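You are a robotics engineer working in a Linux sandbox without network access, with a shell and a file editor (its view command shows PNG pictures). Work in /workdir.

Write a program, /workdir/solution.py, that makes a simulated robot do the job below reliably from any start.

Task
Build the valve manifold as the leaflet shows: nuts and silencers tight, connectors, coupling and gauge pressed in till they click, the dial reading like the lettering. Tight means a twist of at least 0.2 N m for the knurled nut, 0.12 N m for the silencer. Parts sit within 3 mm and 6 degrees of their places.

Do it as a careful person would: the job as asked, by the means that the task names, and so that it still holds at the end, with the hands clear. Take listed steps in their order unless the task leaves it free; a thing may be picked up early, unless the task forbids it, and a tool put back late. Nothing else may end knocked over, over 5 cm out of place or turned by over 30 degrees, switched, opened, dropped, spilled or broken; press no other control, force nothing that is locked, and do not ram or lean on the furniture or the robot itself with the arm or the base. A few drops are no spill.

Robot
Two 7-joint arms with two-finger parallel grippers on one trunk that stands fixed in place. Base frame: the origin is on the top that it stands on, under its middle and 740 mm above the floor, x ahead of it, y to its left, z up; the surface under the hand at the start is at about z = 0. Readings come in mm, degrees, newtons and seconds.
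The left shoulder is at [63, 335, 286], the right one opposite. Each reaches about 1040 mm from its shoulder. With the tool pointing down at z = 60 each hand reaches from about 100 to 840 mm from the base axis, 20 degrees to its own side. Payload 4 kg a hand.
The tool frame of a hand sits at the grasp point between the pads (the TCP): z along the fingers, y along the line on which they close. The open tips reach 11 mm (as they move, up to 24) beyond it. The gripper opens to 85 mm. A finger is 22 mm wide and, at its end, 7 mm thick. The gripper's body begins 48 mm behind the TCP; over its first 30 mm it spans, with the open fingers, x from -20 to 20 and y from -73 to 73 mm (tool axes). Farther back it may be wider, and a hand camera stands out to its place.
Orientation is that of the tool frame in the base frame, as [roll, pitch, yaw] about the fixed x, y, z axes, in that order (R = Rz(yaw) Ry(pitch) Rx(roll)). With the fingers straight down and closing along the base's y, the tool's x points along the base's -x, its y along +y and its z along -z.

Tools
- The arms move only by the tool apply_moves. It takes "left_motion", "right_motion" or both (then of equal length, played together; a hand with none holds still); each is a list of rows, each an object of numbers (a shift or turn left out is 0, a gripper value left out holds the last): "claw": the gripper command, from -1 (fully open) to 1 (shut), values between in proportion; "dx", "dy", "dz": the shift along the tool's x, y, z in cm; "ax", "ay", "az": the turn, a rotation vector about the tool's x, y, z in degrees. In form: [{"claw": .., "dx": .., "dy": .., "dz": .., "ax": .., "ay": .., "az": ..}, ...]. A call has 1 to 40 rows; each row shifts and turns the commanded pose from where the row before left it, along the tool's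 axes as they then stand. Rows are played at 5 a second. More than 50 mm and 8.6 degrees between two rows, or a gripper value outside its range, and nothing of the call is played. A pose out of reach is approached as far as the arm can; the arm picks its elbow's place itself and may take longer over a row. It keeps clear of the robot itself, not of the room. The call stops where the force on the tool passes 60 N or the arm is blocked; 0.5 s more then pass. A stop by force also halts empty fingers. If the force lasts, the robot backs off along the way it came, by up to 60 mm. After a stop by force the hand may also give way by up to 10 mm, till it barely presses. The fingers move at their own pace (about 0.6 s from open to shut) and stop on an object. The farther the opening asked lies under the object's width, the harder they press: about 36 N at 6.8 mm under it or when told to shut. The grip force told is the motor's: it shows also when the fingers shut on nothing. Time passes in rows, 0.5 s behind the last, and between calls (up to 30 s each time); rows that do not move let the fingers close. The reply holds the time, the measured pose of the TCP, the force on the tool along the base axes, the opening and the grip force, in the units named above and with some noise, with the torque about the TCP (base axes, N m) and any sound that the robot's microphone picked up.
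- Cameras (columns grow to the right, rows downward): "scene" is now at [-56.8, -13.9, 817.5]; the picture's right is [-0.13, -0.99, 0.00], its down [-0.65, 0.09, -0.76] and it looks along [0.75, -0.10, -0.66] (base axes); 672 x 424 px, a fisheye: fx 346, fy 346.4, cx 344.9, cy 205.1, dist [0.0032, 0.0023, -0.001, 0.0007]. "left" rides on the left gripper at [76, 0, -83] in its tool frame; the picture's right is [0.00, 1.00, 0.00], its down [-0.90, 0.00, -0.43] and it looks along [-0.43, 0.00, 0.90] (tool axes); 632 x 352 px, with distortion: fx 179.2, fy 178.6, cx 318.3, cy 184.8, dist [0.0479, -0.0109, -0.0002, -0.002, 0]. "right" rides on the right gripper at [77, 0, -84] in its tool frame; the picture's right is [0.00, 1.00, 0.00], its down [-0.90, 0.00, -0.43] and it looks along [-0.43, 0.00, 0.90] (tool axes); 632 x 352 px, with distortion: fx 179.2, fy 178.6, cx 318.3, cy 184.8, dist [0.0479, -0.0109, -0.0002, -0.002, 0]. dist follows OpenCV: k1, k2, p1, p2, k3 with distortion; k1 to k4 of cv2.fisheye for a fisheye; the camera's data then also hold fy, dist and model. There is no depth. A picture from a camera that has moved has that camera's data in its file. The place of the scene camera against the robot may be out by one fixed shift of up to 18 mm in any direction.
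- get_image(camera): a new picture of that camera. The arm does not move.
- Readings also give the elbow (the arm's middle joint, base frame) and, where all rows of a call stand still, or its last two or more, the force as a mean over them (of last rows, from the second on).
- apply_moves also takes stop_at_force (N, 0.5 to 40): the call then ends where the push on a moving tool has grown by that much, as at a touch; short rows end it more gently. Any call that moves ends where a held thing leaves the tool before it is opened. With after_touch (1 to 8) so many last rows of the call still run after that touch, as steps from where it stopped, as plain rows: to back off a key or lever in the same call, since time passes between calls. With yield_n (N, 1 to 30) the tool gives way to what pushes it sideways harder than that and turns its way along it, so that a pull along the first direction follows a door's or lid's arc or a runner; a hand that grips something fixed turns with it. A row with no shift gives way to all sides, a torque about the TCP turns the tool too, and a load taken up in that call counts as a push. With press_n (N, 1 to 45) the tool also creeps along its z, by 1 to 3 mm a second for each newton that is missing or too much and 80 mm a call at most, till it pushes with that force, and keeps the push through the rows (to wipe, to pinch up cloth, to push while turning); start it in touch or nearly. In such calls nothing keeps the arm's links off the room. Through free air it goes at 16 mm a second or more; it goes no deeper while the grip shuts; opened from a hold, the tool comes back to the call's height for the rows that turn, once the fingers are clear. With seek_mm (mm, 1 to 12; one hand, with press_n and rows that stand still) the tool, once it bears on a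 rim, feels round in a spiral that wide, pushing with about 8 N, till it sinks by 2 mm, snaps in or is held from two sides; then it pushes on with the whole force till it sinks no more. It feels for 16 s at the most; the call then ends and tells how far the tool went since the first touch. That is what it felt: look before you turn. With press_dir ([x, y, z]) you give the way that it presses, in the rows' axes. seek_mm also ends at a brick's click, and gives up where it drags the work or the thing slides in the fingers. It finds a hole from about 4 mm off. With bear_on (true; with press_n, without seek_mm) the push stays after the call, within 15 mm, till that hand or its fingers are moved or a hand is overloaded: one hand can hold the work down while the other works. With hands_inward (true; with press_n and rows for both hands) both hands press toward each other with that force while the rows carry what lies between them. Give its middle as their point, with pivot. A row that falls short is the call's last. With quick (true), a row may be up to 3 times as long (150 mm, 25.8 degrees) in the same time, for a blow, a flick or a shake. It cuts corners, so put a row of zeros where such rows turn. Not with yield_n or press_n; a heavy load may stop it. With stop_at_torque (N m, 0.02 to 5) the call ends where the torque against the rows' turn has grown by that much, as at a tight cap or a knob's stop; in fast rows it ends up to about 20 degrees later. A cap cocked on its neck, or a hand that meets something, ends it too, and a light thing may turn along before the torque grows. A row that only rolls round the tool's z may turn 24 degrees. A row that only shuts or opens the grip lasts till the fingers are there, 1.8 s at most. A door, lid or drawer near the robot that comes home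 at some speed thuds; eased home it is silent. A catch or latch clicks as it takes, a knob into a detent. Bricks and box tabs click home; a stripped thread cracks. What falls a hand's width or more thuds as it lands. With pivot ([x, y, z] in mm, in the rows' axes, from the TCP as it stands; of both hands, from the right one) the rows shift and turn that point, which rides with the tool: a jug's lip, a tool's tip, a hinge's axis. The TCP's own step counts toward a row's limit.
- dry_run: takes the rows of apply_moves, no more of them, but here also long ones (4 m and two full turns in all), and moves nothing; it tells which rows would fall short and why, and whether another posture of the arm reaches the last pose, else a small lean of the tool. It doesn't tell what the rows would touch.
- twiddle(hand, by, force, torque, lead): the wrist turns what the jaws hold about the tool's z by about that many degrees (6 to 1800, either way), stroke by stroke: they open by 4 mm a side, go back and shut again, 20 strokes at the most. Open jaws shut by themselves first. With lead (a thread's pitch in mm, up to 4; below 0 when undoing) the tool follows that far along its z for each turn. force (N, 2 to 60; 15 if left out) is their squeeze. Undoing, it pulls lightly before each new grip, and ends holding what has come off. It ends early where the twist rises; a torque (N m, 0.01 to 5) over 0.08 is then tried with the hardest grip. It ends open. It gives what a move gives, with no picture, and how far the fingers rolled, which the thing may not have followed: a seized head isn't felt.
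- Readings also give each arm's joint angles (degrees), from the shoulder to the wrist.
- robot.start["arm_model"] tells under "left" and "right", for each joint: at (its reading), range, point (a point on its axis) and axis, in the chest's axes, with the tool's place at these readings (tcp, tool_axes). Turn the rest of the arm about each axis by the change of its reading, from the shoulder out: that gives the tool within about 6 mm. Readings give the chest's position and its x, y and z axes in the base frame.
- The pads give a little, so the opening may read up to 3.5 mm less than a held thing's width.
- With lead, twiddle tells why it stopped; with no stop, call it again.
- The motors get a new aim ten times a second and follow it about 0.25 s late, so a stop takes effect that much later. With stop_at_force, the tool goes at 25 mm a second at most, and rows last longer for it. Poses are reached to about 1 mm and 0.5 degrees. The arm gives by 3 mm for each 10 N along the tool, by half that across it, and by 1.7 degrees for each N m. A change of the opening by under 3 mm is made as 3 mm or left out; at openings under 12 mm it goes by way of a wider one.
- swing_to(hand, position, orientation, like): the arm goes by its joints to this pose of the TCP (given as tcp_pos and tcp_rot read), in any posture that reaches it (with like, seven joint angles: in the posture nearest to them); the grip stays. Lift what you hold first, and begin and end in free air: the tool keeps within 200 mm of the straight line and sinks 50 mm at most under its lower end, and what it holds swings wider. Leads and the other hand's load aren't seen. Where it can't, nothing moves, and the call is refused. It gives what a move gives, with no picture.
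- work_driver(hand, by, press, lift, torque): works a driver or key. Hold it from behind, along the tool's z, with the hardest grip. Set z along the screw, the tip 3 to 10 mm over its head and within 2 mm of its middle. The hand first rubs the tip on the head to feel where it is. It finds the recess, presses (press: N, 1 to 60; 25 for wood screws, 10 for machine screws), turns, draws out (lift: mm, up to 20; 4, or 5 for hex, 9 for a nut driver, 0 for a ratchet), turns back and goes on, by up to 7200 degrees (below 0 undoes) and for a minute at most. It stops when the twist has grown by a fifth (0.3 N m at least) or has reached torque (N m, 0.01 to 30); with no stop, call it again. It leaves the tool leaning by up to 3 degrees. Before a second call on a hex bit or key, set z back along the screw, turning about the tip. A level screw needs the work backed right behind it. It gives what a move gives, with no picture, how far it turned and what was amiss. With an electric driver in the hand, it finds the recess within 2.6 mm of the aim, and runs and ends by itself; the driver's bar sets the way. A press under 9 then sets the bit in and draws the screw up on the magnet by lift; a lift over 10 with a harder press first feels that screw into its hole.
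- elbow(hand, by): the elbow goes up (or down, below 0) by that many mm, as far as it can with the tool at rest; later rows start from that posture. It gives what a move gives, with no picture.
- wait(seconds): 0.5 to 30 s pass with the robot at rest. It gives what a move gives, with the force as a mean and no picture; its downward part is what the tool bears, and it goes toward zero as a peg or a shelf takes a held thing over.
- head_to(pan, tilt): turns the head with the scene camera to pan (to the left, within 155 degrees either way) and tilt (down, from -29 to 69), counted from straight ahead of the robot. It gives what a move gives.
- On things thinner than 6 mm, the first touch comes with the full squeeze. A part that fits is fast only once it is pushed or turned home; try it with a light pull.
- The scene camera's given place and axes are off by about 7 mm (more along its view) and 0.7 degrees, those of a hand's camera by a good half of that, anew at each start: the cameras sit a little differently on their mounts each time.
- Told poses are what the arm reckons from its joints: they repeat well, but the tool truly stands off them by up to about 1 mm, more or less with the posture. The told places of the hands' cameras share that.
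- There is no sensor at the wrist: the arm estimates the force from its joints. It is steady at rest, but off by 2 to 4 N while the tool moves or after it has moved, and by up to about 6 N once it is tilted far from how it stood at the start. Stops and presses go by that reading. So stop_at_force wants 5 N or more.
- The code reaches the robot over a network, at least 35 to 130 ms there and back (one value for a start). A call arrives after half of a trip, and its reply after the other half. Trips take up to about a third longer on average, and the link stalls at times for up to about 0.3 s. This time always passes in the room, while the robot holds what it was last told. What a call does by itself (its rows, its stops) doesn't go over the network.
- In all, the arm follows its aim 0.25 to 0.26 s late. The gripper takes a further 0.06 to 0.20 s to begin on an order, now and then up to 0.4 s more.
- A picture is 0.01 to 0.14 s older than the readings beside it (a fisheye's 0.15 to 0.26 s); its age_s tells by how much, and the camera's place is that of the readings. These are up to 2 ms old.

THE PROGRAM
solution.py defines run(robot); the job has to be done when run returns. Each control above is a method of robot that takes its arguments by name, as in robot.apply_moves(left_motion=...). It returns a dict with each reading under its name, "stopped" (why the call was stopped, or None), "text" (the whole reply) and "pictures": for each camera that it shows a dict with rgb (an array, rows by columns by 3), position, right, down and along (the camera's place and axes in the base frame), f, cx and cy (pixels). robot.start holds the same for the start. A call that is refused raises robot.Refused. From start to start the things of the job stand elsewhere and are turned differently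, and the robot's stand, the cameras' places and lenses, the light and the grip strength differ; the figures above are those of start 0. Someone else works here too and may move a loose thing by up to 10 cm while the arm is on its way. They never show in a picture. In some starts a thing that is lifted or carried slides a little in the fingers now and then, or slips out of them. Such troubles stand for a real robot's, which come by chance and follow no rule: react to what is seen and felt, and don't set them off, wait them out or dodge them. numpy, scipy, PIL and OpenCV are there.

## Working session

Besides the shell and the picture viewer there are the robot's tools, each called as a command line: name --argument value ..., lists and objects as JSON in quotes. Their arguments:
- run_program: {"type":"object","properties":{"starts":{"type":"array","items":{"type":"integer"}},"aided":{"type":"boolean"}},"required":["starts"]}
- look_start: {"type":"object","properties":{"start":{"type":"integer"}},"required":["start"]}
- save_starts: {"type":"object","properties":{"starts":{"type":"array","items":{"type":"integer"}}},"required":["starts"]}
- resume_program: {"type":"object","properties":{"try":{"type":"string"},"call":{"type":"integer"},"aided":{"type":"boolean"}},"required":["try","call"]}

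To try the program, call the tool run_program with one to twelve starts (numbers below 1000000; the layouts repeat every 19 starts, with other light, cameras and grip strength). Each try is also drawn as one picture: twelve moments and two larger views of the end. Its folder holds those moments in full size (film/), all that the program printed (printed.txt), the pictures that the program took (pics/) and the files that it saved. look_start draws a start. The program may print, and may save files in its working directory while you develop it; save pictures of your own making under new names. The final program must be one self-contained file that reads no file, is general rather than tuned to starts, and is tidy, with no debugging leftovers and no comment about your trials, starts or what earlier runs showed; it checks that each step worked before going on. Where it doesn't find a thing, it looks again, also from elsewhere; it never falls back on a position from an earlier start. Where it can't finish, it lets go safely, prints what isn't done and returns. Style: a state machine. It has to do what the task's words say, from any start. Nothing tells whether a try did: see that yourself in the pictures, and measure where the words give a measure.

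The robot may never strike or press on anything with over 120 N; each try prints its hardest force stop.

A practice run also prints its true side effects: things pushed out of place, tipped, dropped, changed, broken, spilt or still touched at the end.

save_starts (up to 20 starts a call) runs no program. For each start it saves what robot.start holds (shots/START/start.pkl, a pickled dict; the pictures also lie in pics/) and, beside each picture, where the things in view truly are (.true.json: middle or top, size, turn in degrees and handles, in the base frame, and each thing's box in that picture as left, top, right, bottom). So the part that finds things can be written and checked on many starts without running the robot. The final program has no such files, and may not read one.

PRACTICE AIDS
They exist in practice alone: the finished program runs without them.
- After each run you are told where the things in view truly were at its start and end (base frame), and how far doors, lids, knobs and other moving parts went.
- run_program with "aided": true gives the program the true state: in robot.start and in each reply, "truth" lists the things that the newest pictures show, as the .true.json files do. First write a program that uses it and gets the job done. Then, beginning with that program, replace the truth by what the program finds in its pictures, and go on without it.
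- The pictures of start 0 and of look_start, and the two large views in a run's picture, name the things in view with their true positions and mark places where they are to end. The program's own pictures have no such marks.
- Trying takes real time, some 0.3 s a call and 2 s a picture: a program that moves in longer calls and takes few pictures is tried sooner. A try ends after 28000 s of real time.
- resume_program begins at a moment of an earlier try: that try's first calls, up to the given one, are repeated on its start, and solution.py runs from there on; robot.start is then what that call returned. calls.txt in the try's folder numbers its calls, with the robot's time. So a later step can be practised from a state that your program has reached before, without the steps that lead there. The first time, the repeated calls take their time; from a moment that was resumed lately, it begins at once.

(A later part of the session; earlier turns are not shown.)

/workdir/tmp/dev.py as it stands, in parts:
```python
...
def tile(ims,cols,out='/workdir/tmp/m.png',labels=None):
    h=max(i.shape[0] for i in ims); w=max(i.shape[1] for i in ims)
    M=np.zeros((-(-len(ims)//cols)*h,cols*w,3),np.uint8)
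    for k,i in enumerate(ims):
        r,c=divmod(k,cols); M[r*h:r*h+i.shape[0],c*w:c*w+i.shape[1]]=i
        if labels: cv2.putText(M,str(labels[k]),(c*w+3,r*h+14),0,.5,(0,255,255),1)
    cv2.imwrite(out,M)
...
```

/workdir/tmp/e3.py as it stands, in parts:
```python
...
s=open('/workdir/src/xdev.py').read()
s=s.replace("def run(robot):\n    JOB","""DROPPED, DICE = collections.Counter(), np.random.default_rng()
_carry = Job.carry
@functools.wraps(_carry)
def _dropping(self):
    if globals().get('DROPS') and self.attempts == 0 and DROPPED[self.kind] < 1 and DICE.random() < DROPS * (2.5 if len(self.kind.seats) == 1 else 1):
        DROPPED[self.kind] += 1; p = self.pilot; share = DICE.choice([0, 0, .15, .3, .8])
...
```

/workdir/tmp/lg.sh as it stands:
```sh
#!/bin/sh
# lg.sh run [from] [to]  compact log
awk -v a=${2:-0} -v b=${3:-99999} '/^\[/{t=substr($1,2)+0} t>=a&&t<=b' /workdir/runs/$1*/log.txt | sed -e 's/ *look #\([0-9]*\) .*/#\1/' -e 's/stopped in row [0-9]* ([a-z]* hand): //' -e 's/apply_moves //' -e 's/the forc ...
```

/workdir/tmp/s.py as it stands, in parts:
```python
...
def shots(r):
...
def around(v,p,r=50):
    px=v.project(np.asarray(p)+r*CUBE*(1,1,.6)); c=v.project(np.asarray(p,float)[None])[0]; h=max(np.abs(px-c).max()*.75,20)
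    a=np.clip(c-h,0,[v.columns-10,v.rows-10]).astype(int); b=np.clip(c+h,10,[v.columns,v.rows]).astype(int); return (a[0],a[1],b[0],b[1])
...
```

View /workdir/tmp/m.png

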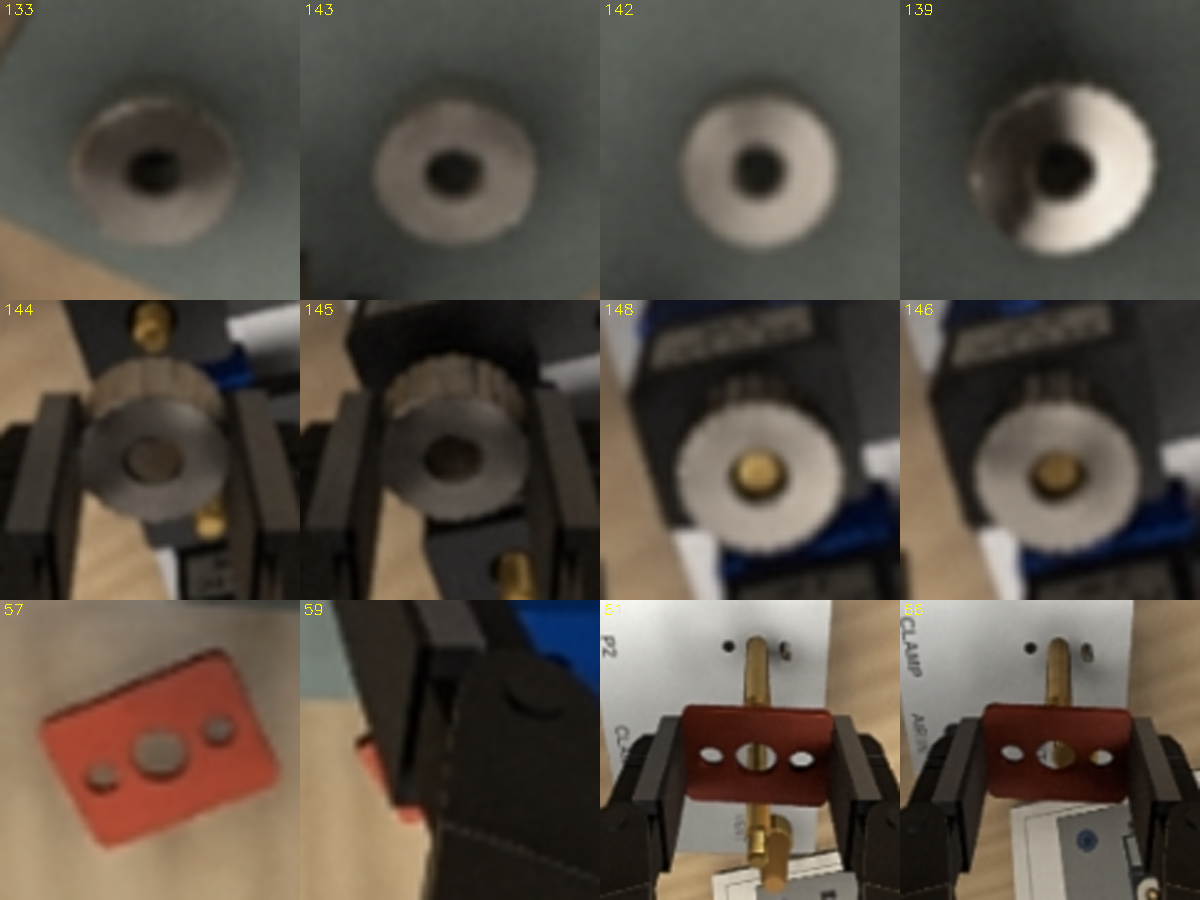

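```bash
cd /workdir; W=420 tmp/lg.sh 032_start206 1240 1700 | cut -c1-420 | head -30; sed -n 1,175p src/k_scout.py
```

```text
[1247s recover
[1247s search|#118|#119| identify knurled nut c1.0 m0.75 M1.47 p[320.7 -3.5 12.9] yaw57.0 tilt90.0| identify knurled nut c0.0 m0.42 M0.42 p[261.8 -62.6 40.9] yaw-107.3 tilt90.0| add knurled nut p[320.7 -3.5 12.9] yaw57.0 tilt90.0 loose
[1258s examine|#120|#121| identify knurled nut c1.1 m0.76 M1.44 p[329.9 -9.1 10.6] yaw-110.3 tilt80.2| add knurled nut p[329.9 -9.1 10.6] yaw-110.3 tilt80.2 loose
[1272s choose| PLAN left c17 w25 seat | lean0v sl0 op14 at[231. -328. 22.] | lean0^ sl0 op14 arc[0, 168] at[271. 84. 86.] cpu3
[1272s approach|#122| part c1.7 m0.97 [0.3 -0.1 0. 0. 0. 0.1]|#123| part c1.2 m0.95 [0.1 0 0. 0. 0. 0.1]
[1283s grasp| feel short0.0 miss[0.3 0.4] | grip 24.8
[1292s carry|#124| hold [-0.1 0.1 0 -0.1 0.5 0 ] TRUE[0.6 0.7 0.7] tilt 0/0
[1298s insert|#125| hold [0 0.4 0 0.2 0.2 0 ] TRUE[-0.3 0.3 0.1] tilt 0/0| c702 z119.5 w24.8 stop:force | feel short9.2 miss[-0.2 -0.2] h7.4
[1302s tighten| c739 twiddle  z113.9 w40.7 | c741 twiddle  z113.9 w40.7 | c743 twiddle  z113.8 w40.7 | c745 twiddle  z113.6 w40.0 stop:the twist at the wrist rose to the torque asked for 
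[1449s release| add knurled nut p[271.6 83.5 85.6] yaw133.2 tilt0.0 placed|#126
[1454s verify| standing knurled nut c0.5 m0.94 [0. -0.2 0.4 0.1 -0.1 0 ]| -> HOME
[1454s choose| PLAN left c52 w25 seat | lean4^ sl0 op14 at[234. -389. 22.] | lean4^ sl0 op14 arc[0, 168] at[255. 28. 86.] cpu2
[1454s approach|#127| part c1.9 m0.98 [0.1 0 0 0 0 0 ]|#128| part c1.5 m0.94 [-0.1 0.1 0. 0 0. -0.1]
[1464s grasp| feel short-0.9 miss[-0.5 0.1] | grip 26.7
[1473s carry|#129| hold [-0.4 0.1 -0.1 0 0.4 0 ] TRUE[0.2 0.6 0.8] tilt 1/0
[1479s insert|#130| hold [0.1 0.4 0 0. 0.8 0 ] TRUE[0.5 1.2 0.7] tilt 1/1| c771 z120.2 w26.5 stop:force | feel short9.6 miss[0. -0.4] h7.4
[1484s tighten| c808 twiddle  z114.4 w39.2 | c810 twiddle  z114.3 w37.9 | c812 twiddle  z114.4 w37.9 | c814 twiddle  z114.1 w37.9 stop:the twist at the wrist rose to the torque asked for 
[1630s release| add knurled nut p[254.8 27.9 85.6] yaw-61.8 tilt0.0 placed|#131
[1634s verify| standing knurled nut c0.4 m0.86 [0 0.2 0.5 -0.1 0.1 0. ]| -> HOME
[1634s choose| PLAN left c89 w25 pocket | lean40v sl7 op14 at[318. -4. 13.] | lean60^ sl0 op14 at[227. -268. 22.] cpu3
[1634s approach|#132| part c-1.3 m0.77 [-0.4 0.1 0.2 -0.1 0.3 0. ]
[1644s examine|#133|#134
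[1658s search|#135|#136| identify knurled nut c0.6 m0.77 M1.28 p[332.1 -7.6 12.9] yaw-102.7 tilt90.0| identify knurled nut c0.0 m0.47 M0.47 p[262.2 -63. 40.9] yaw-105.5 tilt90.0| add knurled nut p[332.1 -7.6 12.9] yaw-102.7 tilt90.0 loose
[1671s examine|#137|#138
[1684s search|#139|#140| identify knurled nut c0.7 m0.97 M1.49 p[320.5 -3.8 13.1] yaw62.8 tilt90.4| add knurled nut p[320.5 -3.8 13.1] yaw62.8 tilt90.4 loose
[1697s examine|#141|#142


# ---------------------------------------------------------------------------
# Keeping the bench up to date
# ---------------------------------------------------------------------------

HEAD_POSES = ((-40, 62), (5, 65), (45, 58))
HOLD_PLAY = vec(1, 0, .4)


class Scout:
    def __init__(self, pilot):
        self.pilot, self.rig, self.bench, self.calibrated = pilot, pilot.rig, pilot.bench, set()

    def overview(self, fixtures, pan=0.):
        """Finds fixtures anywhere on the table with the head's camera."""
        views, poses = [], [flat_pose(400, 100, yaw) for yaw in range(-180, 180, 6)]
        for turned_by, tilted_by in HEAD_POSES:
            self.rig.call('head_to', pan=turned_by + pan, tilt=tilted_by)
            self.rig.call('wait', seconds=.5)
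            views.append(self.rig.look('scene'))
        for fixture in fixtures:
            if self.bench.seek_fixture(fixture, views, poses, (450, 750), 10) < .3:
                raise Setback(f'the {NAMES[fixture]} is not in sight')
        return views

    def use(self, arm):
        """Makes an arm the acting one; gives the views that its camera's calibration has taken."""
        if arm != self.pilot.arm or not self.calibrated:
            self.pilot.park(other(arm))
            self.pilot.arm = arm
        return [] if arm in self.calibrated else self.calibrate()

    def look_round(self, point, distance, obliquity):
        """Two views of a point; the other arm takes them if it is nearer and the acting one can't."""
        nearest = min(ARMS, key=lambda arm: np.linalg.norm(point - SHOULDERS[arm]))
        for arm in dict.fromkeys((self.pilot.arm, nearest)):
            self.use(arm)
            self.rig.grip(arm, FULL_OPENING)
            views = self.pilot.look_round([point] * 2, distance, obliquity)
            if len(views) == 2:
                break
        return views

    def calibrate(self):
        pilot, bench, views = self.pilot, self.bench, []
        self.rig.grip(pilot.arm, FULL_OPENING)
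        for x, distance, obliquity in ((0, 300, 10), (-70, 240, 30), (70, 240, 10), (0, 240, 30),
                                       (40, 270, 20), (-40, 270, 5)):
            target = carry(bench.places[PLATE], (x, 0, PLATE_TOP))
            views += filter(None, [pilot.look_at(target, distance, views, obliquity)])
            if len(views) == 1:
                yaws = [a + b for a in (0, 180) for b in range(-9, 10, 3)]
                bench.seek_fixture(PLATE, views, [bench.places[PLATE] @ turn(2, yaw) for yaw in yaws], 110, 5)
            good = bench.calibrate(views) if len(views) >= 4 else []
            if len(good) >= 4 or len(good) == 3 and len(views) > 4:
                if self.calibrated:
                    bench.adjust(good)
                self.calibrated.add(pilot.arm)
                return good
        self.rig.mounts[pilot.arm] = HERE
        raise Setback('the pictures of the plate disagree')

    def track(self, fixture, views):
        """Fits a fixture anew; if it fits badly, it is sought all about its old place."""
        bench, before = self.bench, self.bench.places[fixture]
        match, near = bench.refit(fixture, views), bench.places[fixture]
        if match < GOOD_MATCH or gap(before, near)[0] > 3:
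            poses = [before @ turn(2, yaw) for yaw in range(-35, 36, 5)]
            bench.seek_fixture(fixture, views[-1:], poses, 120, 5)
            wide = bench.refit(fixture, views[-1:])
            if wide < match + .03:
                bench.places[fixture] = near
            match = max(match, wide)
        if match < FAIR_MATCH:
            bench.places[fixture] = before
        return match >= FAIR_MATCH

    def find_again(self, fixture):
        """Looks for a fixture from farther off, and then over the whole table."""
        for attempt in range(2):
            views = self.pilot.look_round([self.bench.places[fixture][:3, 3]], 330, 10)
            if views and self.track(fixture, views):
                return
            if not attempt:
                self.pilot.park(self.pilot.arm)
                self.overview([fixture])
        raise Setback(f'the {NAMES[fixture]} is not in sight')

    def spot(self, kind, T, views, *but):
        return Spot(kind, carry(T, kind.shape.middle), views, self.bench.bodies(*but))

    def standing(self, kind, place, T, views, *but):
        """The best sighting of a part on a place's stud or in its hole, at any height; None if it isn't there."""
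        spot = self.spot(kind, T, views, *but)
        heights = np.arange(0, min(place.depth, 16) + 1, 4) if place in kind.seats else [0]
        sightings = [spot.judge(moved(T, height * UP), (.7, .7, 1.5, 1, 1, 2)) for height in heights if spot.views]
        sightings = [(s.score - .04 * height, s) for s, height in zip(sightings, heights) if s.is_sure]
        return max(sightings, key=lambda pair: pair[0])[1] if sightings else None

    def is_upset(self, kind, sighting, views):
        """Whether a part that seems to stand in a place really lies over it."""
        rival = self.spot(kind, sighting.pose, views).identify() if sighting.match < .75 else sighting
        return rival.score > sighting.score and rival.merit > sighting.merit + 1.2

    def right_way_up(self, part, T, view):
        """The pose, or its decoy once the views of the part's pins speak for that on the whole."""
        if part.kind.decoy is None:
            return T
        poses = T, T @ part.kind.decoy
        faith = part.faith + pins_lead(view, part.kind.shape, poses, self.bench.bodies(part))
        part.faith = abs(faith)
        return T if faith >= 0 else poses[1]

    def take_stock(self, views, centre, half, seats=()):
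        """Adds the missing parts that the views show: in pockets, on some seats, or lying about the centre."""
        bench = self.bench
        for kind in bench.missing():
            for place in kind.pockets + [seat for seat in seats if seat in kind.seats]:
                if kind in bench.missing() and bench.is_free(place):
                    sighting = self.standing(kind, place, bench.pose(place), views)
                    if sighting and not self.is_upset(kind, sighting, views):
                        bench.add(Part(kind, place), sighting.pose, place)
        for least_match, level in itertools.product((.6, 0.), (0., (TRAY_TOP + PLATE_TOP) / 2)):
            self.find_loose(views, vec(*centre[:2], level), half, least_match)

    def find_loose(self, views, centre, half, least_match):
        bench, found = self.bench, []
        backdrops = [Backdrop(view, bench.bodies()) for view in views if bench.missing()]
        for kind in dict.fromkeys(bench.missing()):
            poses = [moved(T, centre) for poses in kind.ways_to_lie(45) for T in poses]
            for T in best_places(backdrops, kind.shape, poses, half, 4, bench.missing().count(kind) + 2):
                spot = self.spot(kind, T, views)
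                found += [(spot.identify(), kind)] if spot.views and not bench.is_misleading(spot.point) else []
        taken = []
        for sighting, kind in sorted(found, key=lambda pair: -pair[0].merit - 2 * pair[0].match):
            middle = carry(sighting.pose, kind.shape.middle)
            if (sighting.is_sure and sighting.merit > .3 and sighting.match > least_match and kind in bench.missing()
                    and all(np.linalg.norm(middle - point) > 22 for point in taken)):
                taken.append(middle)
                bench.add(Part(kind), sighting.pose)

    def locate(self, part):
        """A close look at a loose part from two sides."""
        bench, middle = self.bench, carry(self.bench.pose(part), part.kind.shape.middle)
        views = self.look_round(middle, 220, 25)
        if not views:
            raise Setback(f'there is no view of the {part.kind.name}')
        for fixture in WORK:
            if fixture.distance(carry(inverse(bench.places[fixture]), middle[None]))[0] < 60:
                self.track(fixture, views)
        bench.lose(part)
        bench.visits.append(middle)
        known = len(bench.parts)
        self.take_stock(views, middle, 36, [part.place])
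        for found in bench.parts[known:]:
            if found.kind is part.kind:
                found.is_examined, bench.last_seen = True, None
                for view in views:
                    bench.correct(found, self.right_way_up(found, bench.pose(found), view))

    def search(self, kind, seats):
        """Looks where a part was last seen, at the fixtures, and then all over the table, until one is found."""
        bench, count = self.bench, self.bench.missing().count(kind)
        first = bench.places[kind.pockets[0].base][:3, 3] if bench.last_seen is None else bench.last_seen * (1, 1, 0)
        grid = [vec(x, y, 0) for x in (60, 260, 460, 660) for y in range(-700, 800, 200)]
        grid = [point for point in grid if carry(inverse(bench.places[WALL]), point)[1] < -40]
        targets = [first] + sorted([bench.places[f][:3, 3] for f in WORK] + grid,
                                   key=lambda point: np.linalg.norm(point - first))
        for target in targets:
            views = self.look_round(target, 280, 15)
            for fixture in WORK if views else []:
                if np.linalg.norm(bench.places[fixture][:3, 3] - target) < 220:
                    self.track(fixture, views)
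            if views:
```

```bash
cd /workdir; sed -n 1,125p src/h_bench.py; cat src/xdev.py
```

```text
# ---------------------------------------------------------------------------
# What is known of the bench
# ---------------------------------------------------------------------------

GOOD_MATCH, FAIR_MATCH = .72, .45
NAMES = {PLATE: 'manifold plate', VALVE_TRAY: 'tray of valve parts', FITTING_TRAY: 'tray of fittings',
         LEAFLET: 'leaflet'}
APRONS = {fixture: Shape([block(x, y, (-1, 0), 'wood')], spacing=50) for fixture, x, y in (
    (PLATE, (-155, 155), (-80, 80)), (LEAFLET, (-250, 250), (-40, 0)),
    (VALVE_TRAY, (-102, 102), (-142, 142)), (FITTING_TRAY, (-102, 102), (-142, 142)))}


class Part:
    """A part in a pocket or on a seat, with its pose on that fixture; or a loose one, with its pose in the room."""

    def __init__(self, kind, place=None, local=None):
        self.kind, self.place, self.local = kind, place, local
        self.is_examined, self.is_fast, self.is_home = place is not None, False, False
        self.turned, self.seatings, self.faith = 0., 0, 300. if place else 15.

    @property
    def base(self):
        return self.place and self.place.base


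class Bench:
    def __init__(self):
        self.places, self.parts, self.last_seen, self.visits = {}, [], None, []

    def pose(self, thing):
        """The pose of a part or a place in the room."""
        return thing.local if thing.base is None else self.places[thing.base] @ thing.local

    def bodies(self, *but):
        """Every known thing as (shape, pose), but for some parts, or some fixtures with what is on them."""
        parts = [p for p in self.parts if p not in but and p.base in (None, *self.places)
                 and (p.base is None or p.base not in but)]
        return ([(shape, T) for shape, T in self.places.items() if shape not in but]
                + [(part.kind.shape, self.pose(part)) for part in parts])

    def add(self, part, T, place=None):
        part.place = place
        self.parts.append(part)
        self.correct(part, T)

    def correct(self, part, T):
        part.local = T if part.base is None else inverse(self.places[part.base]) @ T

    def lose(self, part):
        self.last_seen = carry(self.pose(part), part.kind.shape.middle)
        self.parts.remove(part)

    def is_misleading(self, point):
        """Whether what lies at a point has been examined again and again without a part being taken up."""
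        return sum(np.linalg.norm(point - visit) < 30 for visit in self.visits) > 5

    def missing(self):
        """A kind for each part whose place isn't known."""
        return [kind for kind in KINDS for _ in kind.seats[sum(part.kind is kind for part in self.parts):]]

    def open_seats(self, kind):
        return [seat for seat in kind.seats if not any(part.place is seat and part.is_home for part in self.parts)]

    def is_free(self, place):
        return all(part.place is not place for part in self.parts)

    def outfit(self, fixture):
        """A fixture and the parts on it, as bodies in its own frame."""
        return [(fixture, HERE)] + [(part.kind.shape, part.local) for part in self.parts if part.base is fixture]

    def refit(self, fixture, views):
        """Corrects a fixture's place by some millimetres; tells how well its edges match."""
        fit = Fit(joined(self.outfit(fixture), 3.5), self.places[fixture], on_level(3, 1.5))
        self.places[fixture] = refine([fit], views, self.bodies(fixture), (5, 4, 3, 2, 1.5, 1.5))[0].pose
        return fit.match

    def seek_fixture(self, fixture, views, poses, half, step):
        """Finds a fixture within a half width of the poses; tells how well its edges match."""
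        others, outfit = self.bodies(fixture), self.outfit(fixture)
        setting = joined(outfit + [(APRONS[fixture], HERE)], max(fixture.spacing, 7))
        backdrops = [Backdrop(view, others, table='any', telling=('red', 'blue')) for view in views]
        shape, fits = joined(outfit, max(fixture.spacing / 2, 3.5)), []
        for T in best_poses(backdrops, setting, poses, half, step)[:2] + poses * (len(poses) == 1):
            fits += refine([Fit(shape, T, on_level(20, 6))], views, others, (10, 8, 6, 4, 3, 2, 2))
        fit = max(fits, key=lambda fit: fit.match)
        if fixture is not LEAFLET and any(gap(T, poses[0])[1] > 170 for T in poses):
            turned_round, = refine([Fit(shape, fit.pose @ turn(2, 180), on_level(5, 2))], views, others, (3, 2, 2))
            fit = max(fit, turned_round, key=lambda fit: fit.match)
        self.places[fixture] = fit.pose
        return fit.match

    def calibrate(self, views):
        """Corrects a hand camera's mount and the plate's place from pictures of the plate; gives those that agree."""
        shape, others = joined(self.outfit(PLATE), 3.5), self.bodies(PLATE)
        for half, depths in ((44, (0, -16, 16)), (8, [0])):
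            start, sightings = self.places[PLATE], {}
            for view in views:
                self.seek_fixture(PLATE, [view], [start], half, 4)
                T, self.places[PLATE] = self.places[PLATE], start
                fits = [Fit(shape, moved(T, depth * unit(T[:3, 3] - view.eye)), anyhow(12, 1.5)) for depth in depths]
                fit = max((refine([fit], [view], others, (9, 7, 5, 4, 3, 2, 2, 1.5))[0] for fit in fits),
                          key=lambda fit: fit.match)
                if fit.match > GOOD_MATCH:
                    sightings[view] = fit.pose
            if len(sightings) < 2:
                return []
            fit = Fit(shape, start, on_level(10, 3))
            fit_mount(list(sightings), fit, list(sightings.values()), others)
            self.places[PLATE] = fit.pose
        return [view for view in sightings
                if refine([Fit(shape, fit.pose, on_level(.1, .1))], [view], others, [1.5])[0].match > GOOD_MATCH]

    def adjust(self, views):
        """Corrects a hand camera's mount along with the places of all the fixtures that the pictures show well."""
        fits = {f: Fit(joined(self.outfit(f), 3.5), self.places[f], on_level(3, 1)) for f in WORK}
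        fits = {f: fit for f, fit in fits.items() if refine([fit], views, self.bodies(f))[0].match > .6}
        refine(list(fits.values()), views, self.bodies(*fits), (3, 3, 2, 2, 1.5, 1.5), [views[0].camera])
        self.places.update({f: fit.pose for f, fit in fits.items()})

    def seek_wall(self, views):
        """Finds the wall where the table ends behind the leaflet."""
        backdrops = [Backdrop(view, self.bodies(WALL), table='any') for view in views]
        x, y = np.meshgrid(np.arange(-500, 1100, 10.), np.arange(150, 450, 4.))


import pickle, time, traceback, inspect as _inspect
np.set_printoptions(precision=1, suppress=True, linewidth=200)
SHOTS, EXTRA, _log, JOB = [], {}, [], []
_print = print
def log(*a):
    if not _log: _log.append(open('log.txt', 'w'))
    _log[0].write(' '.join(map(str, a)) + '\n'); _log[0].flush()
def print(*a):
    log('!!', *a); _print(f"t{JOB[0].rig.readings['time']:.0f}", *a)
def heading(T): return math.degrees(math.atan2(T[1, 0], T[0, 0]))
def desc(T): return f"p{np.round(T[:3,3],1)} yaw{heading(T):.1f} tilt{angle_between(T[:3,2],UP):.1f}"
def _pack(b):
    names = {**NAMES, WALL: 'wall'}
    def pl(p):
        return None if p.place is None else ('seat', p.kind.seats.index(p.place)) if p.place in p.kind.seats else ('pocket', p.kind.pockets.index(p.place))
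    return dict(places={names[f]: T for f, T in b.places.items()}, parts=[(KINDS.index(p.kind), pl(p), p.local, p.is_home) for p in b.parts])
_look = Rig.look
def _kept_look(rig, camera):
    v = _look(rig, camera); j = JOB[0]
    d = {k: x for k, x in rig.readings.items() if k not in ('pictures', 'arm_model', 'text')}
    pic = dict(rig.readings['pictures'][camera]); pic['png'] = cv2.imencode('.png', pic.pop('rgb'))[1]
    h = j.pilot.hold
    d.update(cam=camera, tag=STATE[0], pic=pic, bench=_pack(j.bench), kind=j.kind and KINDS.index(j.kind), hold=h and (h.tool, h.width), mounts=dict(rig.mounts))
    SHOTS.append(d); v.number = len(SHOTS) - 1
    log(f'    look #{v.number} {camera}')
    return v
Rig.look = _kept_look
CALLS, STATE = [0], ['']
_call = Rig.call
def _logged_call(rig, control, **kw):
    CALLS[0] += 1
    try: r = _call(rig, control, **kw)
    except rig.robot.Refused as e:
        log('    REFUSED', control, str(e)[:200]); raise
    arm = kw.get('hand') or ('left' if 'left_motion' in kw else 'right')
    if r.get('stopped') or r.get('heard') or 'press_n' in kw or control == 'twiddle':
        ex = {k: x for k, x in r.items() if k not in rig.robot.start and k not in ('heard', 'stopped', 'text', 'pictures')}
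        log(f"    c{CALLS[0]} {control} {({k: x for k, x in kw.items() if not k.endswith('motion') and k not in ('hand', 'press_dir', 'like', 'position', 'orientation')})} z{r[arm + '_tcp_pos'][2]} F{r[arm + '_wrist_force']} w{r[arm + '_gripper_width']} stop:{str(r.get('stopped'))[:70]} heard:{r.get('heard')} ")
    return r
Rig.call = _logged_call
def dst(s):
    t = s.tool
    return f"lean{angle_between(t[:3,2],-UP):.0f}{'^' if t[2,0]>0 else 'v'} sl{math.degrees(math.asin(abs(t[2,1]))):.0f} op{s.opening-s.hold.width:.0f} arc{s.arc} at{s.pose[:3,3].round()}"
def _state(name):
    f = getattr(Job, name)
    @functools.wraps(f)
    def g(self):
        STATE[0] = name; t = time.process_time()
        log(f"[{self.rig.readings['time']:.0f}s c{CALLS[0]}] {name} {self.kind.name if self.kind else ''} {self.arm}")
        if self.rig.readings['time'] > LIMIT and name == 'choose': return self.finish
        try: r = f(self)
        except (Setback, self.rig.robot.Refused): raise
        except Exception:
            log(traceback.format_exc()); _print('BUG', traceback.format_exc()[-300:]); raise
        if name == 'choose' and r == self.approach:
            m = self.move; p = m.put.place
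            log(f"  PLAN {m.arm} c{m.cost:.0f} w{m.take.hold.width:.0f} {'seat' if p in self.kind.seats else 'pocket' if p in self.kind.pockets else 'table'} | {dst(m.take)} | {dst(m.put)} cpu{time.process_time() - t:.0f}")
        if name == 'inspect':
            for f_, T in self.bench.places.items(): log('  ', NAMES.get(f_, 'wall'), desc(T))
            for p in self.bench.parts[12:]: log('  ', p.kind.name, 'pocket' if p.place else 'loose', desc(self.bench.pose(p)))
            log('   missing', [k.name for k in self.bench.missing()])
        if name == 'verify': log('  ->', 'lost' if self.part not in self.bench.parts else 'HOME' if self.part.is_home else 'standing')
        return r
    setattr(Job, name, g)
for _n in 'survey inspect examine search look_again choose approach grasp lift drag carry rethink insert back_off press tighten release verify recover let_go check_all finish'.split(): _state(_n)
def _after(cls, name, fn):
    f = getattr(cls, name)
    @functools.wraps(f)
    def g(self, *a, **k):
        before = fn(self, a, None, None); r = f(self, *a, **k); fn(self, a, r, [before]); return r
    setattr(cls, name, g)
def _true(pilot, held):
    if held is None: return ''
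    T = pilot.tool @ held; m = carry(T, pilot.hold.shape.middle)
    c = [(np.linalg.norm(np.array(t['centre']) - m), n, t) for n, t in enumerate(pilot.rig.readings.get('truth') or []) if 'centre' in t]
    if not c or min(c)[0] > 22: return ''
    t = min(c)[2]
    return f"TRUE{np.array(t['centre']) - m} tilt {t['tilt']}/{tilt(T):.0f}"
def _fix(name):
    def fn(b, a, r, before):
        if before is None: return b.places.get(a[0])
        d = offset(before[0], b.places[a[0]]) if before[0] is not None else np.zeros(6)
        if len(a) < 3 or len(a[2]) > 1: log(f'    {name} {NAMES[a[0]][-5:]} m{r:.2f} d{d[[0, 1, 5]]}')
    return fn
_after(Bench, 'refit', _fix('refit')); _after(Bench, 'seek_fixture', _fix('seek'))
_after(Bench, 'calibrate', lambda b, a, r, before: before and log(f'    calibrate n{len(r)}', offset(HERE, a[0][0].mounts[a[0][0].camera])))
_after(Bench, 'adjust', lambda b, a, r, before: before and log('    adjust', offset(HERE, a[0][0].mounts[a[0][0].camera])))
_after(Bench, 'add', lambda b, a, r, before: before and log('    add', a[0].kind.name, desc(a[1]), 'placed' if a[0].place else 'loose'))
_after(Scout, 'measure_hold', lambda s, a, r, before: before and log('    hold', None if r is None else np.r_[(r - inverse(s.pilot.hold.tool))[:3, 3], rotvec(r[:3, :3] @ s.pilot.hold.tool[:3, :3])], _true(s.pilot, r)))
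_after(Scout, 'standing', lambda s, a, r, before: before and STATE[0] in ('verify', 'check_all') and log('    standing', a[0].name, r and f'c{r.colour:.1f} m{r.match:.2f} {offset(a[2], r.pose)}'))
_after(Spot, 'judge', lambda s, a, r, before: before and _inspect.stack()[2].function == 'sight_part' and log(f'    part c{r.colour:.1f} m{r.match:.2f} {offset(a[0], r.pose)}'))
_after(Spot, 'identify', lambda s, a, r, before: before and r.merit > 0 and log(f'    identify {s.kind.name} c{r.colour:.1f} m{r.match:.2f} M{r.merit:.2f} {desc(r.pose)}'))
_after(Pilot, 'feel', lambda s, a, r, before: before and log(f'    feel short{r:.1f} miss{(s.tool - a[0])[:2, 3]}', f'h{JOB[0].height():.1f}' if s.hold else ''))
_after(Pilot, 'press', lambda s, a, r, before: before and s.hold and log(f'    pressed h{JOB[0].height():.1f} off{(s.tool - JOB[0].goal())[:2, 3]}'))
_after(Rig, 'grip', lambda s, a, r, before: before and a[1] == 0 and log(f'    grip {r}'))
_after(Scout, 'right_way_up', lambda s, a, r, before: before and a[0].kind.decoy is not None and log(f'    faith{a[0].faith:.0f}' + ' FLIP' * (r is not a[1])))
_needle = dial_turn
def dial_turn(views, poses):
    r = _needle(views, poses); log('    needle', r); return r
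DROPPED, DICE = collections.Counter(), np.random.default_rng()
_carry = Job.carry
@functools.wraps(_carry)
def _dropping(self):
    if globals().get('DROPS') and self.attempts == 0 and DROPPED[self.kind] < 1 and DICE.random() < DROPS * (2.5 if len(self.kind.seats) == 1 else 1):
        DROPPED[self.kind] += 1; p = self.pilot; share = DICE.choice([0, 0, .15, .3, .8])
        stations = p.route(self.arm, self.move.put.loaded.joints)
        if share and stations:
            q = self.rig.joints(self.arm) * (1 - share) + stations[0] * share; p.swing(self.arm, forward(self.arm, q)[2], q)
        self.rig.grip(self.arm, p.hold.width + 12); self.rig.grip(self.arm, 0)
        raise Setback(f'INJECTED drop of {self.kind.name} at {p.tool[:3, 3]}')
    return _carry(self)
Job.carry = _dropping
def run(robot):
    JOB.append(Job(robot))
    if 'RESUME' in globals():
        d = pickle.loads(RESUME); j = JOB[0]; inv = {v: k for k, v in NAMES.items()}; inv['wall'] = WALL
        j.bench.places = {inv[k]: T for k, T in d['bench']['places'].items()}
        for k, pl, local, home in d['bench']['parts']:
            p = Part(KINDS[k], pl and (KINDS[k].seats if pl[0] == 'seat' else KINDS[k].pockets)[pl[1]], local); p.is_home = p.is_fast = home; p.is_examined = True; j.bench.parts.append(p)
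        j.rig.mounts.update(d['mounts']); j.pilot.arm = d['cam']; j.scout.calibrated = {a for a in ARMS if not np.allclose(d['mounts'][a], HERE)}
        j.pilot.margin, j.is_surveyed = 18., True; j.survey = j.choose
        if 'HACK' in globals(): HACK(j)
    try: JOB[0].run()
    except Exception:
        log(traceback.format_exc()); _print(traceback.format_exc()[-900:])
    finally:
        pickle.dump(SHOTS, open('shots.pkl', 'wb')); log('END', JOB[0].rig.readings['time'])
```

```bash
cd /workdir; cat src/g_sight.py | sed -n 1,150p; cat > tmp/q1.py <<'E'
exec(open('/workdir/tmp/s.py').read())
S=shots('032_start206')
ims=[];lab=[]
for i in (118,120,121,132,133,134,135,136,137,138,139,141):
    v=S[i]
    x0,y0,x1,y1=around(v,(327,-6,13),35)
    ims.append(cv2.resize(np.ascontiguousarray(v.rgb[y0:y1,x0:x1,::-1]),(250,250),interpolation=cv2.INTER_CUBIC)); lab.append(i)
tile(ims,4,labels=lab)
E
python tmp/q1.py; ls tmp/*.sh; grep -l RESUME tmp/* 2>/dev/null | head
```

```text
# ---------------------------------------------------------------------------
# Recognising a part
# ---------------------------------------------------------------------------

CUBE = np.array(list(itertools.product((-1., 1.), repeat=3)))
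REST_BONUS = .25
# The gauge's needle and the ticks of its scale, as angle and radius; each point comes with two blank ones beside it.
DIAL_INK = [(225, r) for r in np.arange(-1, 9, .5)] + [(225 - 13.5 * k, 15.5) for k in range(21)]
DIAL_PRINT = np.array([carry(turn(2, a), [(r, side, DIAL) for side in (0, -1.8, 1.8)]) for a, r in DIAL_INK])


def on_level(mm, degrees):
    """The expected error of a pose that can only shift and turn on its level."""
    return mm, mm, .05, .02, .02, degrees


def anyhow(mm, degrees):
    return mm, mm, mm, degrees, degrees, degrees


class Sighting:
    """A pose of a part, with how well the colours (about -3 to 3) and the edges (0 to 1) bear it out."""

    def __init__(self, T, colour, match, merit):
        self.pose, self.colour, self.match, self.merit = T, colour, match, merit
        self.score = colour + 5 * match
        self.is_sure = colour > -.6 and match > .35 and self.score > 2.6


class Spot:
    """The pictures that show a place among known bodies, for judging which part lies there and how."""

    def __init__(self, kind, point, views, bodies):
        self.kind, self.point, self.bodies, self.obstacles = kind, point, bodies, Obstacles(bodies)
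        probes = point + 9 * CUBE + (0, 0, 4)
        views = [view for view in views if view.within(view.project(point[None]), 8)[0]
                 and hidden(view.eye, probes, bodies + view.hands()).mean() < .7]
        self.views = sorted(views, key=lambda view: np.linalg.norm(view.eye - point))[:4]
        around = point + (kind.shape.radius + 36) * CUBE
        self.backdrops = [Backdrop(view, bodies, around, telling=kind.telling) for view in self.views]
        scales = [view.focal[0] / np.linalg.norm(view.eye - point) for view in self.views]
        self.size = max(kind.shape.skin[2].sum() / 4 * np.square(scales).sum(), 1.)

    def merit(self, T):
        """Evidence of the colours, less a penalty if the part would float or sink into something."""
        touch = self.obstacles.clearance(as_balls(carry(T, self.kind.shape.points)), 10.)
        return support(self.backdrops, self.kind.shape, T)[0] / self.size - .15 * max(abs(touch) - 1.5, 0.)

    def judge(self, T, sigma, reaches=(4, 3, 2.5, 2, 1.5, 1.5)):
        fit, = refine([Fit(self.kind.shape, T, sigma)], self.views, self.bodies, reaches)
        total, count = support(self.backdrops, self.kind.shape, fit.pose)
        match = fit.match * min(fit.seen / 25, 1.)
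        return Sighting(fit.pose, total / max(count, self.size / 4), match, self.merit(fit.pose) + match)

    def identify(self, *rivals):
        """The likeliest pose: at rest on the table or a fixture, or leaning; or that of a rival sighting."""
        kind, guesses = self.kind, []
        for level in {0., self.obstacles.level(self.point)}:
            for poses in kind.ways_to_lie(12, level):
                poses = [moved(T, (*self.point[:2], 0)) for T in poses]
                guesses += best_poses(self.backdrops, kind.shape, poses, 16, 2)[:3]
        guesses.sort(key=lambda T: -self.merit(T) - REST_BONUS * kind.rests_at(T))
        found = sorted((self.judge(T, on_level(3, 8)) for T in guesses[:10]), key=lambda sighting: -sighting.merit)
        if found[0].merit > .3:
            other = [s for s in found if angle_between(s.pose[2, :3], found[0].pose[2, :3]) > 20][:1]
            found += [self.judge(climb(self.merit, s.pose, kind.shape.middle, ((2.5, 10), (1.2, 5))), anyhow(2, 6))
                      for s in found[:1] + other if s.merit > found[0].merit - .6]
        return functools.reduce(self.likelier, [*found, *rivals])

    def likelier(self, *pair):
        """The likelier of two sightings; the pins help to tell the sides of a block apart."""
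        first, second = (sighting.merit + REST_BONUS * self.kind.rests_at(sighting.pose) for sighting in pair)
        if self.kind.decoy is not None and abs(first - second) < .7:
            poses = [sighting.pose for sighting in pair]
            first += .025 * np.mean([pins_lead(view, self.kind.shape, poses, self.bodies) for view in self.views])
        return pair[int(second > first)]


def pins_lead(view, shape, poses, bodies):
    """By how much more a shape's pins stand out from their surroundings in the first of two poses than in the second.

    A spot of deep blue is a hole in a valve body, not a pin.
    """
    pixels = np.concatenate([view.project(carry(T, shape.corners)) for T in poses])
    low, high = (pixels.min(0) - 6).astype(int), (pixels.max(0) + 7).astype(int)
    if not view.within(np.array([low, high]), 0).all():
        return 0.
    y, x = np.mgrid[low[1]:high[1], low[0]:high[0]]
    rays, masks = view.rays(np.c_[x.ravel(), y.ravel()]), []
    for T in poses:
        t, index = shape.entry(carry(inverse(T), view.eye), rays @ T[:3, :3])
        mask = np.isfinite(t) & np.array([solid.radius < 5.5 for solid in shape.solids])[index]
        mask[mask] = ~hidden(view.eye, view.eye + rays[mask] * t[mask, None], bodies + view.hands()[:len(ARMS)])
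        masks.append(np.uint8(mask.reshape(x.shape)))
    scale = view.focal[0] / np.linalg.norm(view.eye - carry(poses[0], shape.middle))
    apart = cv2.distanceTransform(1 - (masks[0] | masks[1]), cv2.DIST_L2, 3)
    around = np.argwhere((apart > 1.2 + .5 * scale) & (apart < 3.5 + 1.5 * scale))
    colours, lead = shades(view)[y, x] * (1, 1.5, .35), 0.
    for sign, own, rival in ((1, *masks), (-1, *masks[::-1])):
        for pixel in np.argwhere(own > cv2.dilate(rival, np.ones((3, 3)))):
            near = around[np.argsort(np.linalg.norm(around - pixel, axis=1))[:40]]
            contrast = np.percentile(np.linalg.norm(colours[tuple(near.T)] - colours[tuple(pixel)], axis=1), 15)
            unlike_blue = (colours[tuple(pixel)][0] + 1.15) / .1
            lead += sign * np.clip(min(contrast / .09 - 1, unlike_blue), -1, 1.5)
    return lead / scale ** 2 * min(scale, 1.5)


def dial_turn(views, poses):
    """How far a gauge is turned from its pose in each view, by needle and scale; None if they aren't seen."""
    turns, centres = np.arange(-180, 180), np.mgrid[-1.5:1.6:.5, -1.5:1.6:.5, :1].reshape(3, -1).T
    points = np.array([carry(turn(2, a), DIAL_PRINT) for a in turns]) + centres[:, None, None, None]
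    profile = np.zeros(len(turns))
    for view, T in zip(views, poses):
        if unit(view.eye - carry(T, (0, 0, DIAL))) @ T[:3, 2] > .3:
            tones = sample(view.tones[..., 1:].mean(-1), view.project(carry(T, points)))
            profile += np.clip(tones[..., 1:].min(-1) - tones[..., 0], -.3, 1.2).mean(-1).max(0)
    return float(turns[profile.argmax()]) if profile.max() > .4 else None
tmp/lg.sh
tmp/two.sh
tmp/e7.py
tmp/resume.py
```

View /workdir/tmp/m.png

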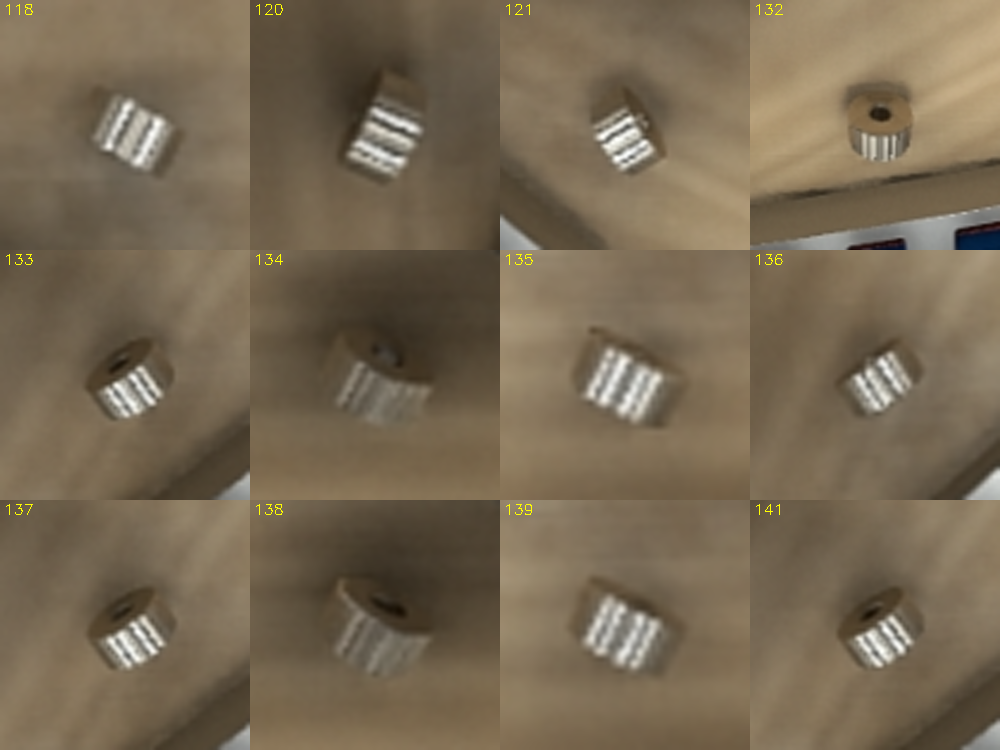

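```bash
cd /workdir; sed -n 1,150p src/f_search.py; cat tmp/resume.py
```

```text
# ---------------------------------------------------------------------------
# Finding shapes by their colours
# ---------------------------------------------------------------------------

# Means and spreads of warmth, greenness and brightness (logarithms), counted from those of the table's wood.
PALETTE = {'wood': [((0, 0, -.1), (.07, .025, .33))],
           'tray': [((-.41, 0, -.35), (.08, .022, .35))],
           'metal': [((-.39, -.045, .1), (.09, .025, .4))],
           'white': [((-.37, -.04, .2), (.09, .025, .4)), ((0, -.02, -.45), (.15, .025, .3))],
           'grey': [((-.4, -.04, -.3), (.08, .03, .5))],
           'black': [((-.39, -.045, -1.45), (.12, .045, .48))],
           'blue': [((-1.15, -.1, -.5), (.18, .08, .45)), ((-1.22, .22, -.75), (.12, .16, .55))],
           'red': [((.66, -.29, -.3), (.2, .07, .45))],
           'brass': [((.38, .12, -.5), (.22, .055, .5)), ((-.12, .02, .28), (.17, .04, .2))],
           'bronze': [((.47, .1, -.6), (.17, .045, .42))],
           'paper': [((-.32, -.03, .15), (.08, .025, .3))]}
ANYTHING = -1.
MOTLEY = ('paper', 'robot', 'hand', 'wall')


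def shades(view):
    """Warmth, greenness and brightness of every pixel against the table in the same picture."""
    if 'shades' not in view.cache:
        L = np.log(cv2.GaussianBlur(view.rgb.astype(np.float32), (0, 0), .6) + 6)
        F = np.stack([L[..., 0] - L[..., 2], L[..., 1] - (L[..., 0] + L[..., 2]) / 2, L.mean(2)], -1)
        y, x = np.mgrid[:view.rows:6, :view.columns:6].reshape(2, -1)
        ground, some = view.on_level(np.c_[x, y], 0), F[y, x]
        likely = (ground[:, 0] > 0) & (np.hypot(*ground[:, :2].T) < 850) & (some[:, 1] > -.08) & (some[:, 2] > 3.8)
        some = some[likely] if likely.sum() > 100 else some
        F -= np.median(some[np.abs(some[:, 0] - np.percentile(some[:, 0], 85, method='lower')) < .1], axis=0)
        F[..., 0] = np.clip(F[..., 0], -1.25, .9)
        view.cache['shades'] = F
    return view.cache['shades']


def likelihood(features, colour):
    return np.max([-np.log(spread.prod() * 40) - 3.5 * np.log1p((((features - mean) / spread) ** 2).sum(-1) / 4)
                   for mean, spread in np.array(PALETTE[colour], np.float32)], axis=0)


def ball_entry(origin, rays, centres, radii):
    along = rays @ (centres - origin).T
    inside = radii ** 2 - ((centres - origin) ** 2).sum(1) + along ** 2
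    return np.where((inside > 0) & (along > 0), along - np.sqrt(np.abs(inside)), np.inf).min(1)


class Backdrop:
    """What a part of a picture would show of the known bodies alone, and how the picture differs from that."""

    def __init__(self, view, bodies, around=None, table='wood', telling=()):
        self.view, self.telling, self.maps = view, telling, {}
        low, high = vec(0, 0), vec(view.columns, view.rows)
        if around is not None:
            pixels = view.project(around)
            low, high = np.clip(pixels.min(0) - 4, 0, high - 8), np.clip(pixels.max(0) + 4, 8, high)
        self.corner = low.astype(int)
        (x0, y0), (x1, y1) = self.corner, np.maximum(high, low + 8).astype(int)
        self.features = shades(view)[y0:y1, x0:x1]
        y, x = np.mgrid[y0:y1:2, x0:x1:2]
        rays = view.rays(np.c_[x.ravel(), y.ravel()] + .5)
        depth = np.where(rays[:, 2] < -.05, -view.eye[2] / np.minimum(rays[:, 2], -.05), 5000.)
        colours = np.full(len(rays), table, 'U8')
        for shape, T in list(bodies) + view.hands() + [(TRUNK, np.eye(4))]:
            eye, local = carry(inverse(T), view.eye), rays @ T[:3, :3]
            t, index = shape.entry(eye, local)
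            nearer = np.flatnonzero((t > 0) & (t < depth))
            depth[nearer], colours[nearer] = t[nearer], np.array([s.colour for s in shape.solids])[index[nearer]]
            for mark in shape.marks:
                colours[nearer[mark.covers(eye + t[nearer, None] * local[nearer])]] = mark.colour
        t = ball_entry(view.eye, rays, view.limbs[:, :3], view.limbs[:, 3])
        colours[t < depth], depth = 'robot', np.minimum(t, depth)

        def enlarged(values):
            return cv2.resize(values.reshape(x.shape).astype(np.float32), None, fx=2, fy=2,
                              interpolation=cv2.INTER_NEAREST)[:y1 - y0, :x1 - x0]
        self.depth = cv2.erode(enlarged(depth), np.ones((3, 3)))
        self.expected = np.full(self.depth.shape, ANYTHING - 2, np.float32)
        for colour in np.unique(colours):
            there = cv2.dilate(enlarged(colours == colour), np.ones((3, 3))) > 0
            fit = likelihood(self.features, colour) if colour in PALETTE else ANYTHING
            self.expected = np.where(there, np.maximum(self.expected, fit), self.expected)
        self.telling_nothing = cv2.dilate(enlarged(np.isin(colours, MOTLEY)), np.ones((5, 5))) > 0
        self.maps['known'] = np.clip(self.expected - ANYTHING, -2, 0).astype(np.float32)

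    def evidence(self, colour, points):
        """How much better the picture fits this colour at the points than it fits the known bodies."""
        if colour not in self.maps:
            fit = likelihood(self.features, colour) if colour in PALETTE else self.expected
            self.maps[colour] = np.clip(fit - self.expected, -3, 3).astype(np.float32)
            self.maps[colour] *= 3 if colour in self.telling else 1
            self.maps[colour][self.telling_nothing] = np.minimum(self.maps[colour][self.telling_nothing], 0)
        local = carry(inverse(self.view.pose), points)
        pixels = self.view.lens(local)
        shown = self.view.within(pixels, 1) & (local[..., 2] > 10)
        shown &= np.linalg.norm(local, axis=-1) < sample(self.depth, pixels - self.corner) + 6
        return np.where(shown, sample(self.maps[colour], pixels - self.corner), np.float32(0))


def facing_skin(view, shape, T):
    """The shape's skin points that face the camera, with their sizes in pixels and their colours."""
    points, normals, areas, colours = shape.skin
    to_eye = carry(inverse(T), view.eye) - points
    distance = np.linalg.norm(to_eye, axis=1)
    sizes = areas * (to_eye * normals).sum(1) * view.focal[0] ** 2 / distance ** 3
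    index = np.flatnonzero(sizes > 0)
    index = index[~hidden(view.eye, carry(T, points[index] + .7 * normals[index]), [(shape, T)])]
    return carry(T, points[index]), sizes[index], colours[index]


def support(backdrops, shape, T):
    """Evidence for the shape at this pose, summed over its pixels, and the number of these."""
    total = count = 0.
    for backdrop in backdrops:
        points, sizes, colours = facing_skin(backdrop.view, shape, T)
        for colour in np.unique(colours):
            evidence = backdrop.evidence(colour, points[colours == colour])
            total += evidence @ sizes[colours == colour]
            count += (evidence != 0) @ sizes[colours == colour]
    return total, count


def climb(merit, T, centre, steps):
    """Shifts and turns a pose about a point of its shape for as long as its merit grows."""
    best = merit(T)
    for mm, degrees in steps:
        moves = [shift(*centre) @ nudged(HERE, sign * move) @ shift(*-centre)
                 for move in np.diag([mm] * 3 + [degrees] * 3) for sign in (1, -1)]
        for _ in range(3):
            before = best
            for move in moves:
                value = merit(T @ move)
                if value > best:
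                    best, T = value, T @ move
            if best == before:
                break
    return T


def scan(backdrops, shape, poses, half, step):
    """Slides each pose over a level grid of this half width; gives the evidence and the shifts of the grid."""
    n = np.maximum(np.round(np.ones(2) * half / step), 1).astype(int)
    centre = poses[0][:3, 3] * (1, 1, 0)
    margin = math.ceil(max(np.abs(carry(T, shape.corners) - centre)[:, :2].max() for T in poses) / step) + 1
    grid = step * np.stack(np.meshgrid(*(np.arange(-k - margin, k + margin + 1) for k in n), [0], indexing='ij'), -1)
    totals = np.zeros((len(poses), *(2 * n + 1)), np.float32)
    for backdrop in backdrops:
        layers = {}
        for total, T in zip(totals, poses):
# usage: resume.py RUN SECONDS  -> appends the state at the last 'choose' before that time to solution.py
import sys,re,pickle,glob
d=glob.glob(f'/workdir/runs/{sys.argv[1]}*')[0]; L=open(d+'/log.txt').read().split('\n')
k=max(i for i,l in enumerate(L) if (m:=re.match(r'\[(\d+)s c(\d+)\] choose',l)) and int(m[1])<=float(sys.argv[2]))
n=int(next(re.search(r'look #(\d+)',l) for l in L[k:] if 'look #' in l)[1]); S=pickle.load(open(d+'/shots.pkl','rb'))
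s=dict(bench=S[n]['bench'],mounts=S[n]['mounts'],cam=L[k].split()[-1])
open('/workdir/solution.py','a').write(f'RESUME = {pickle.dumps(s)!r}\n'); print(d,L[k])
```

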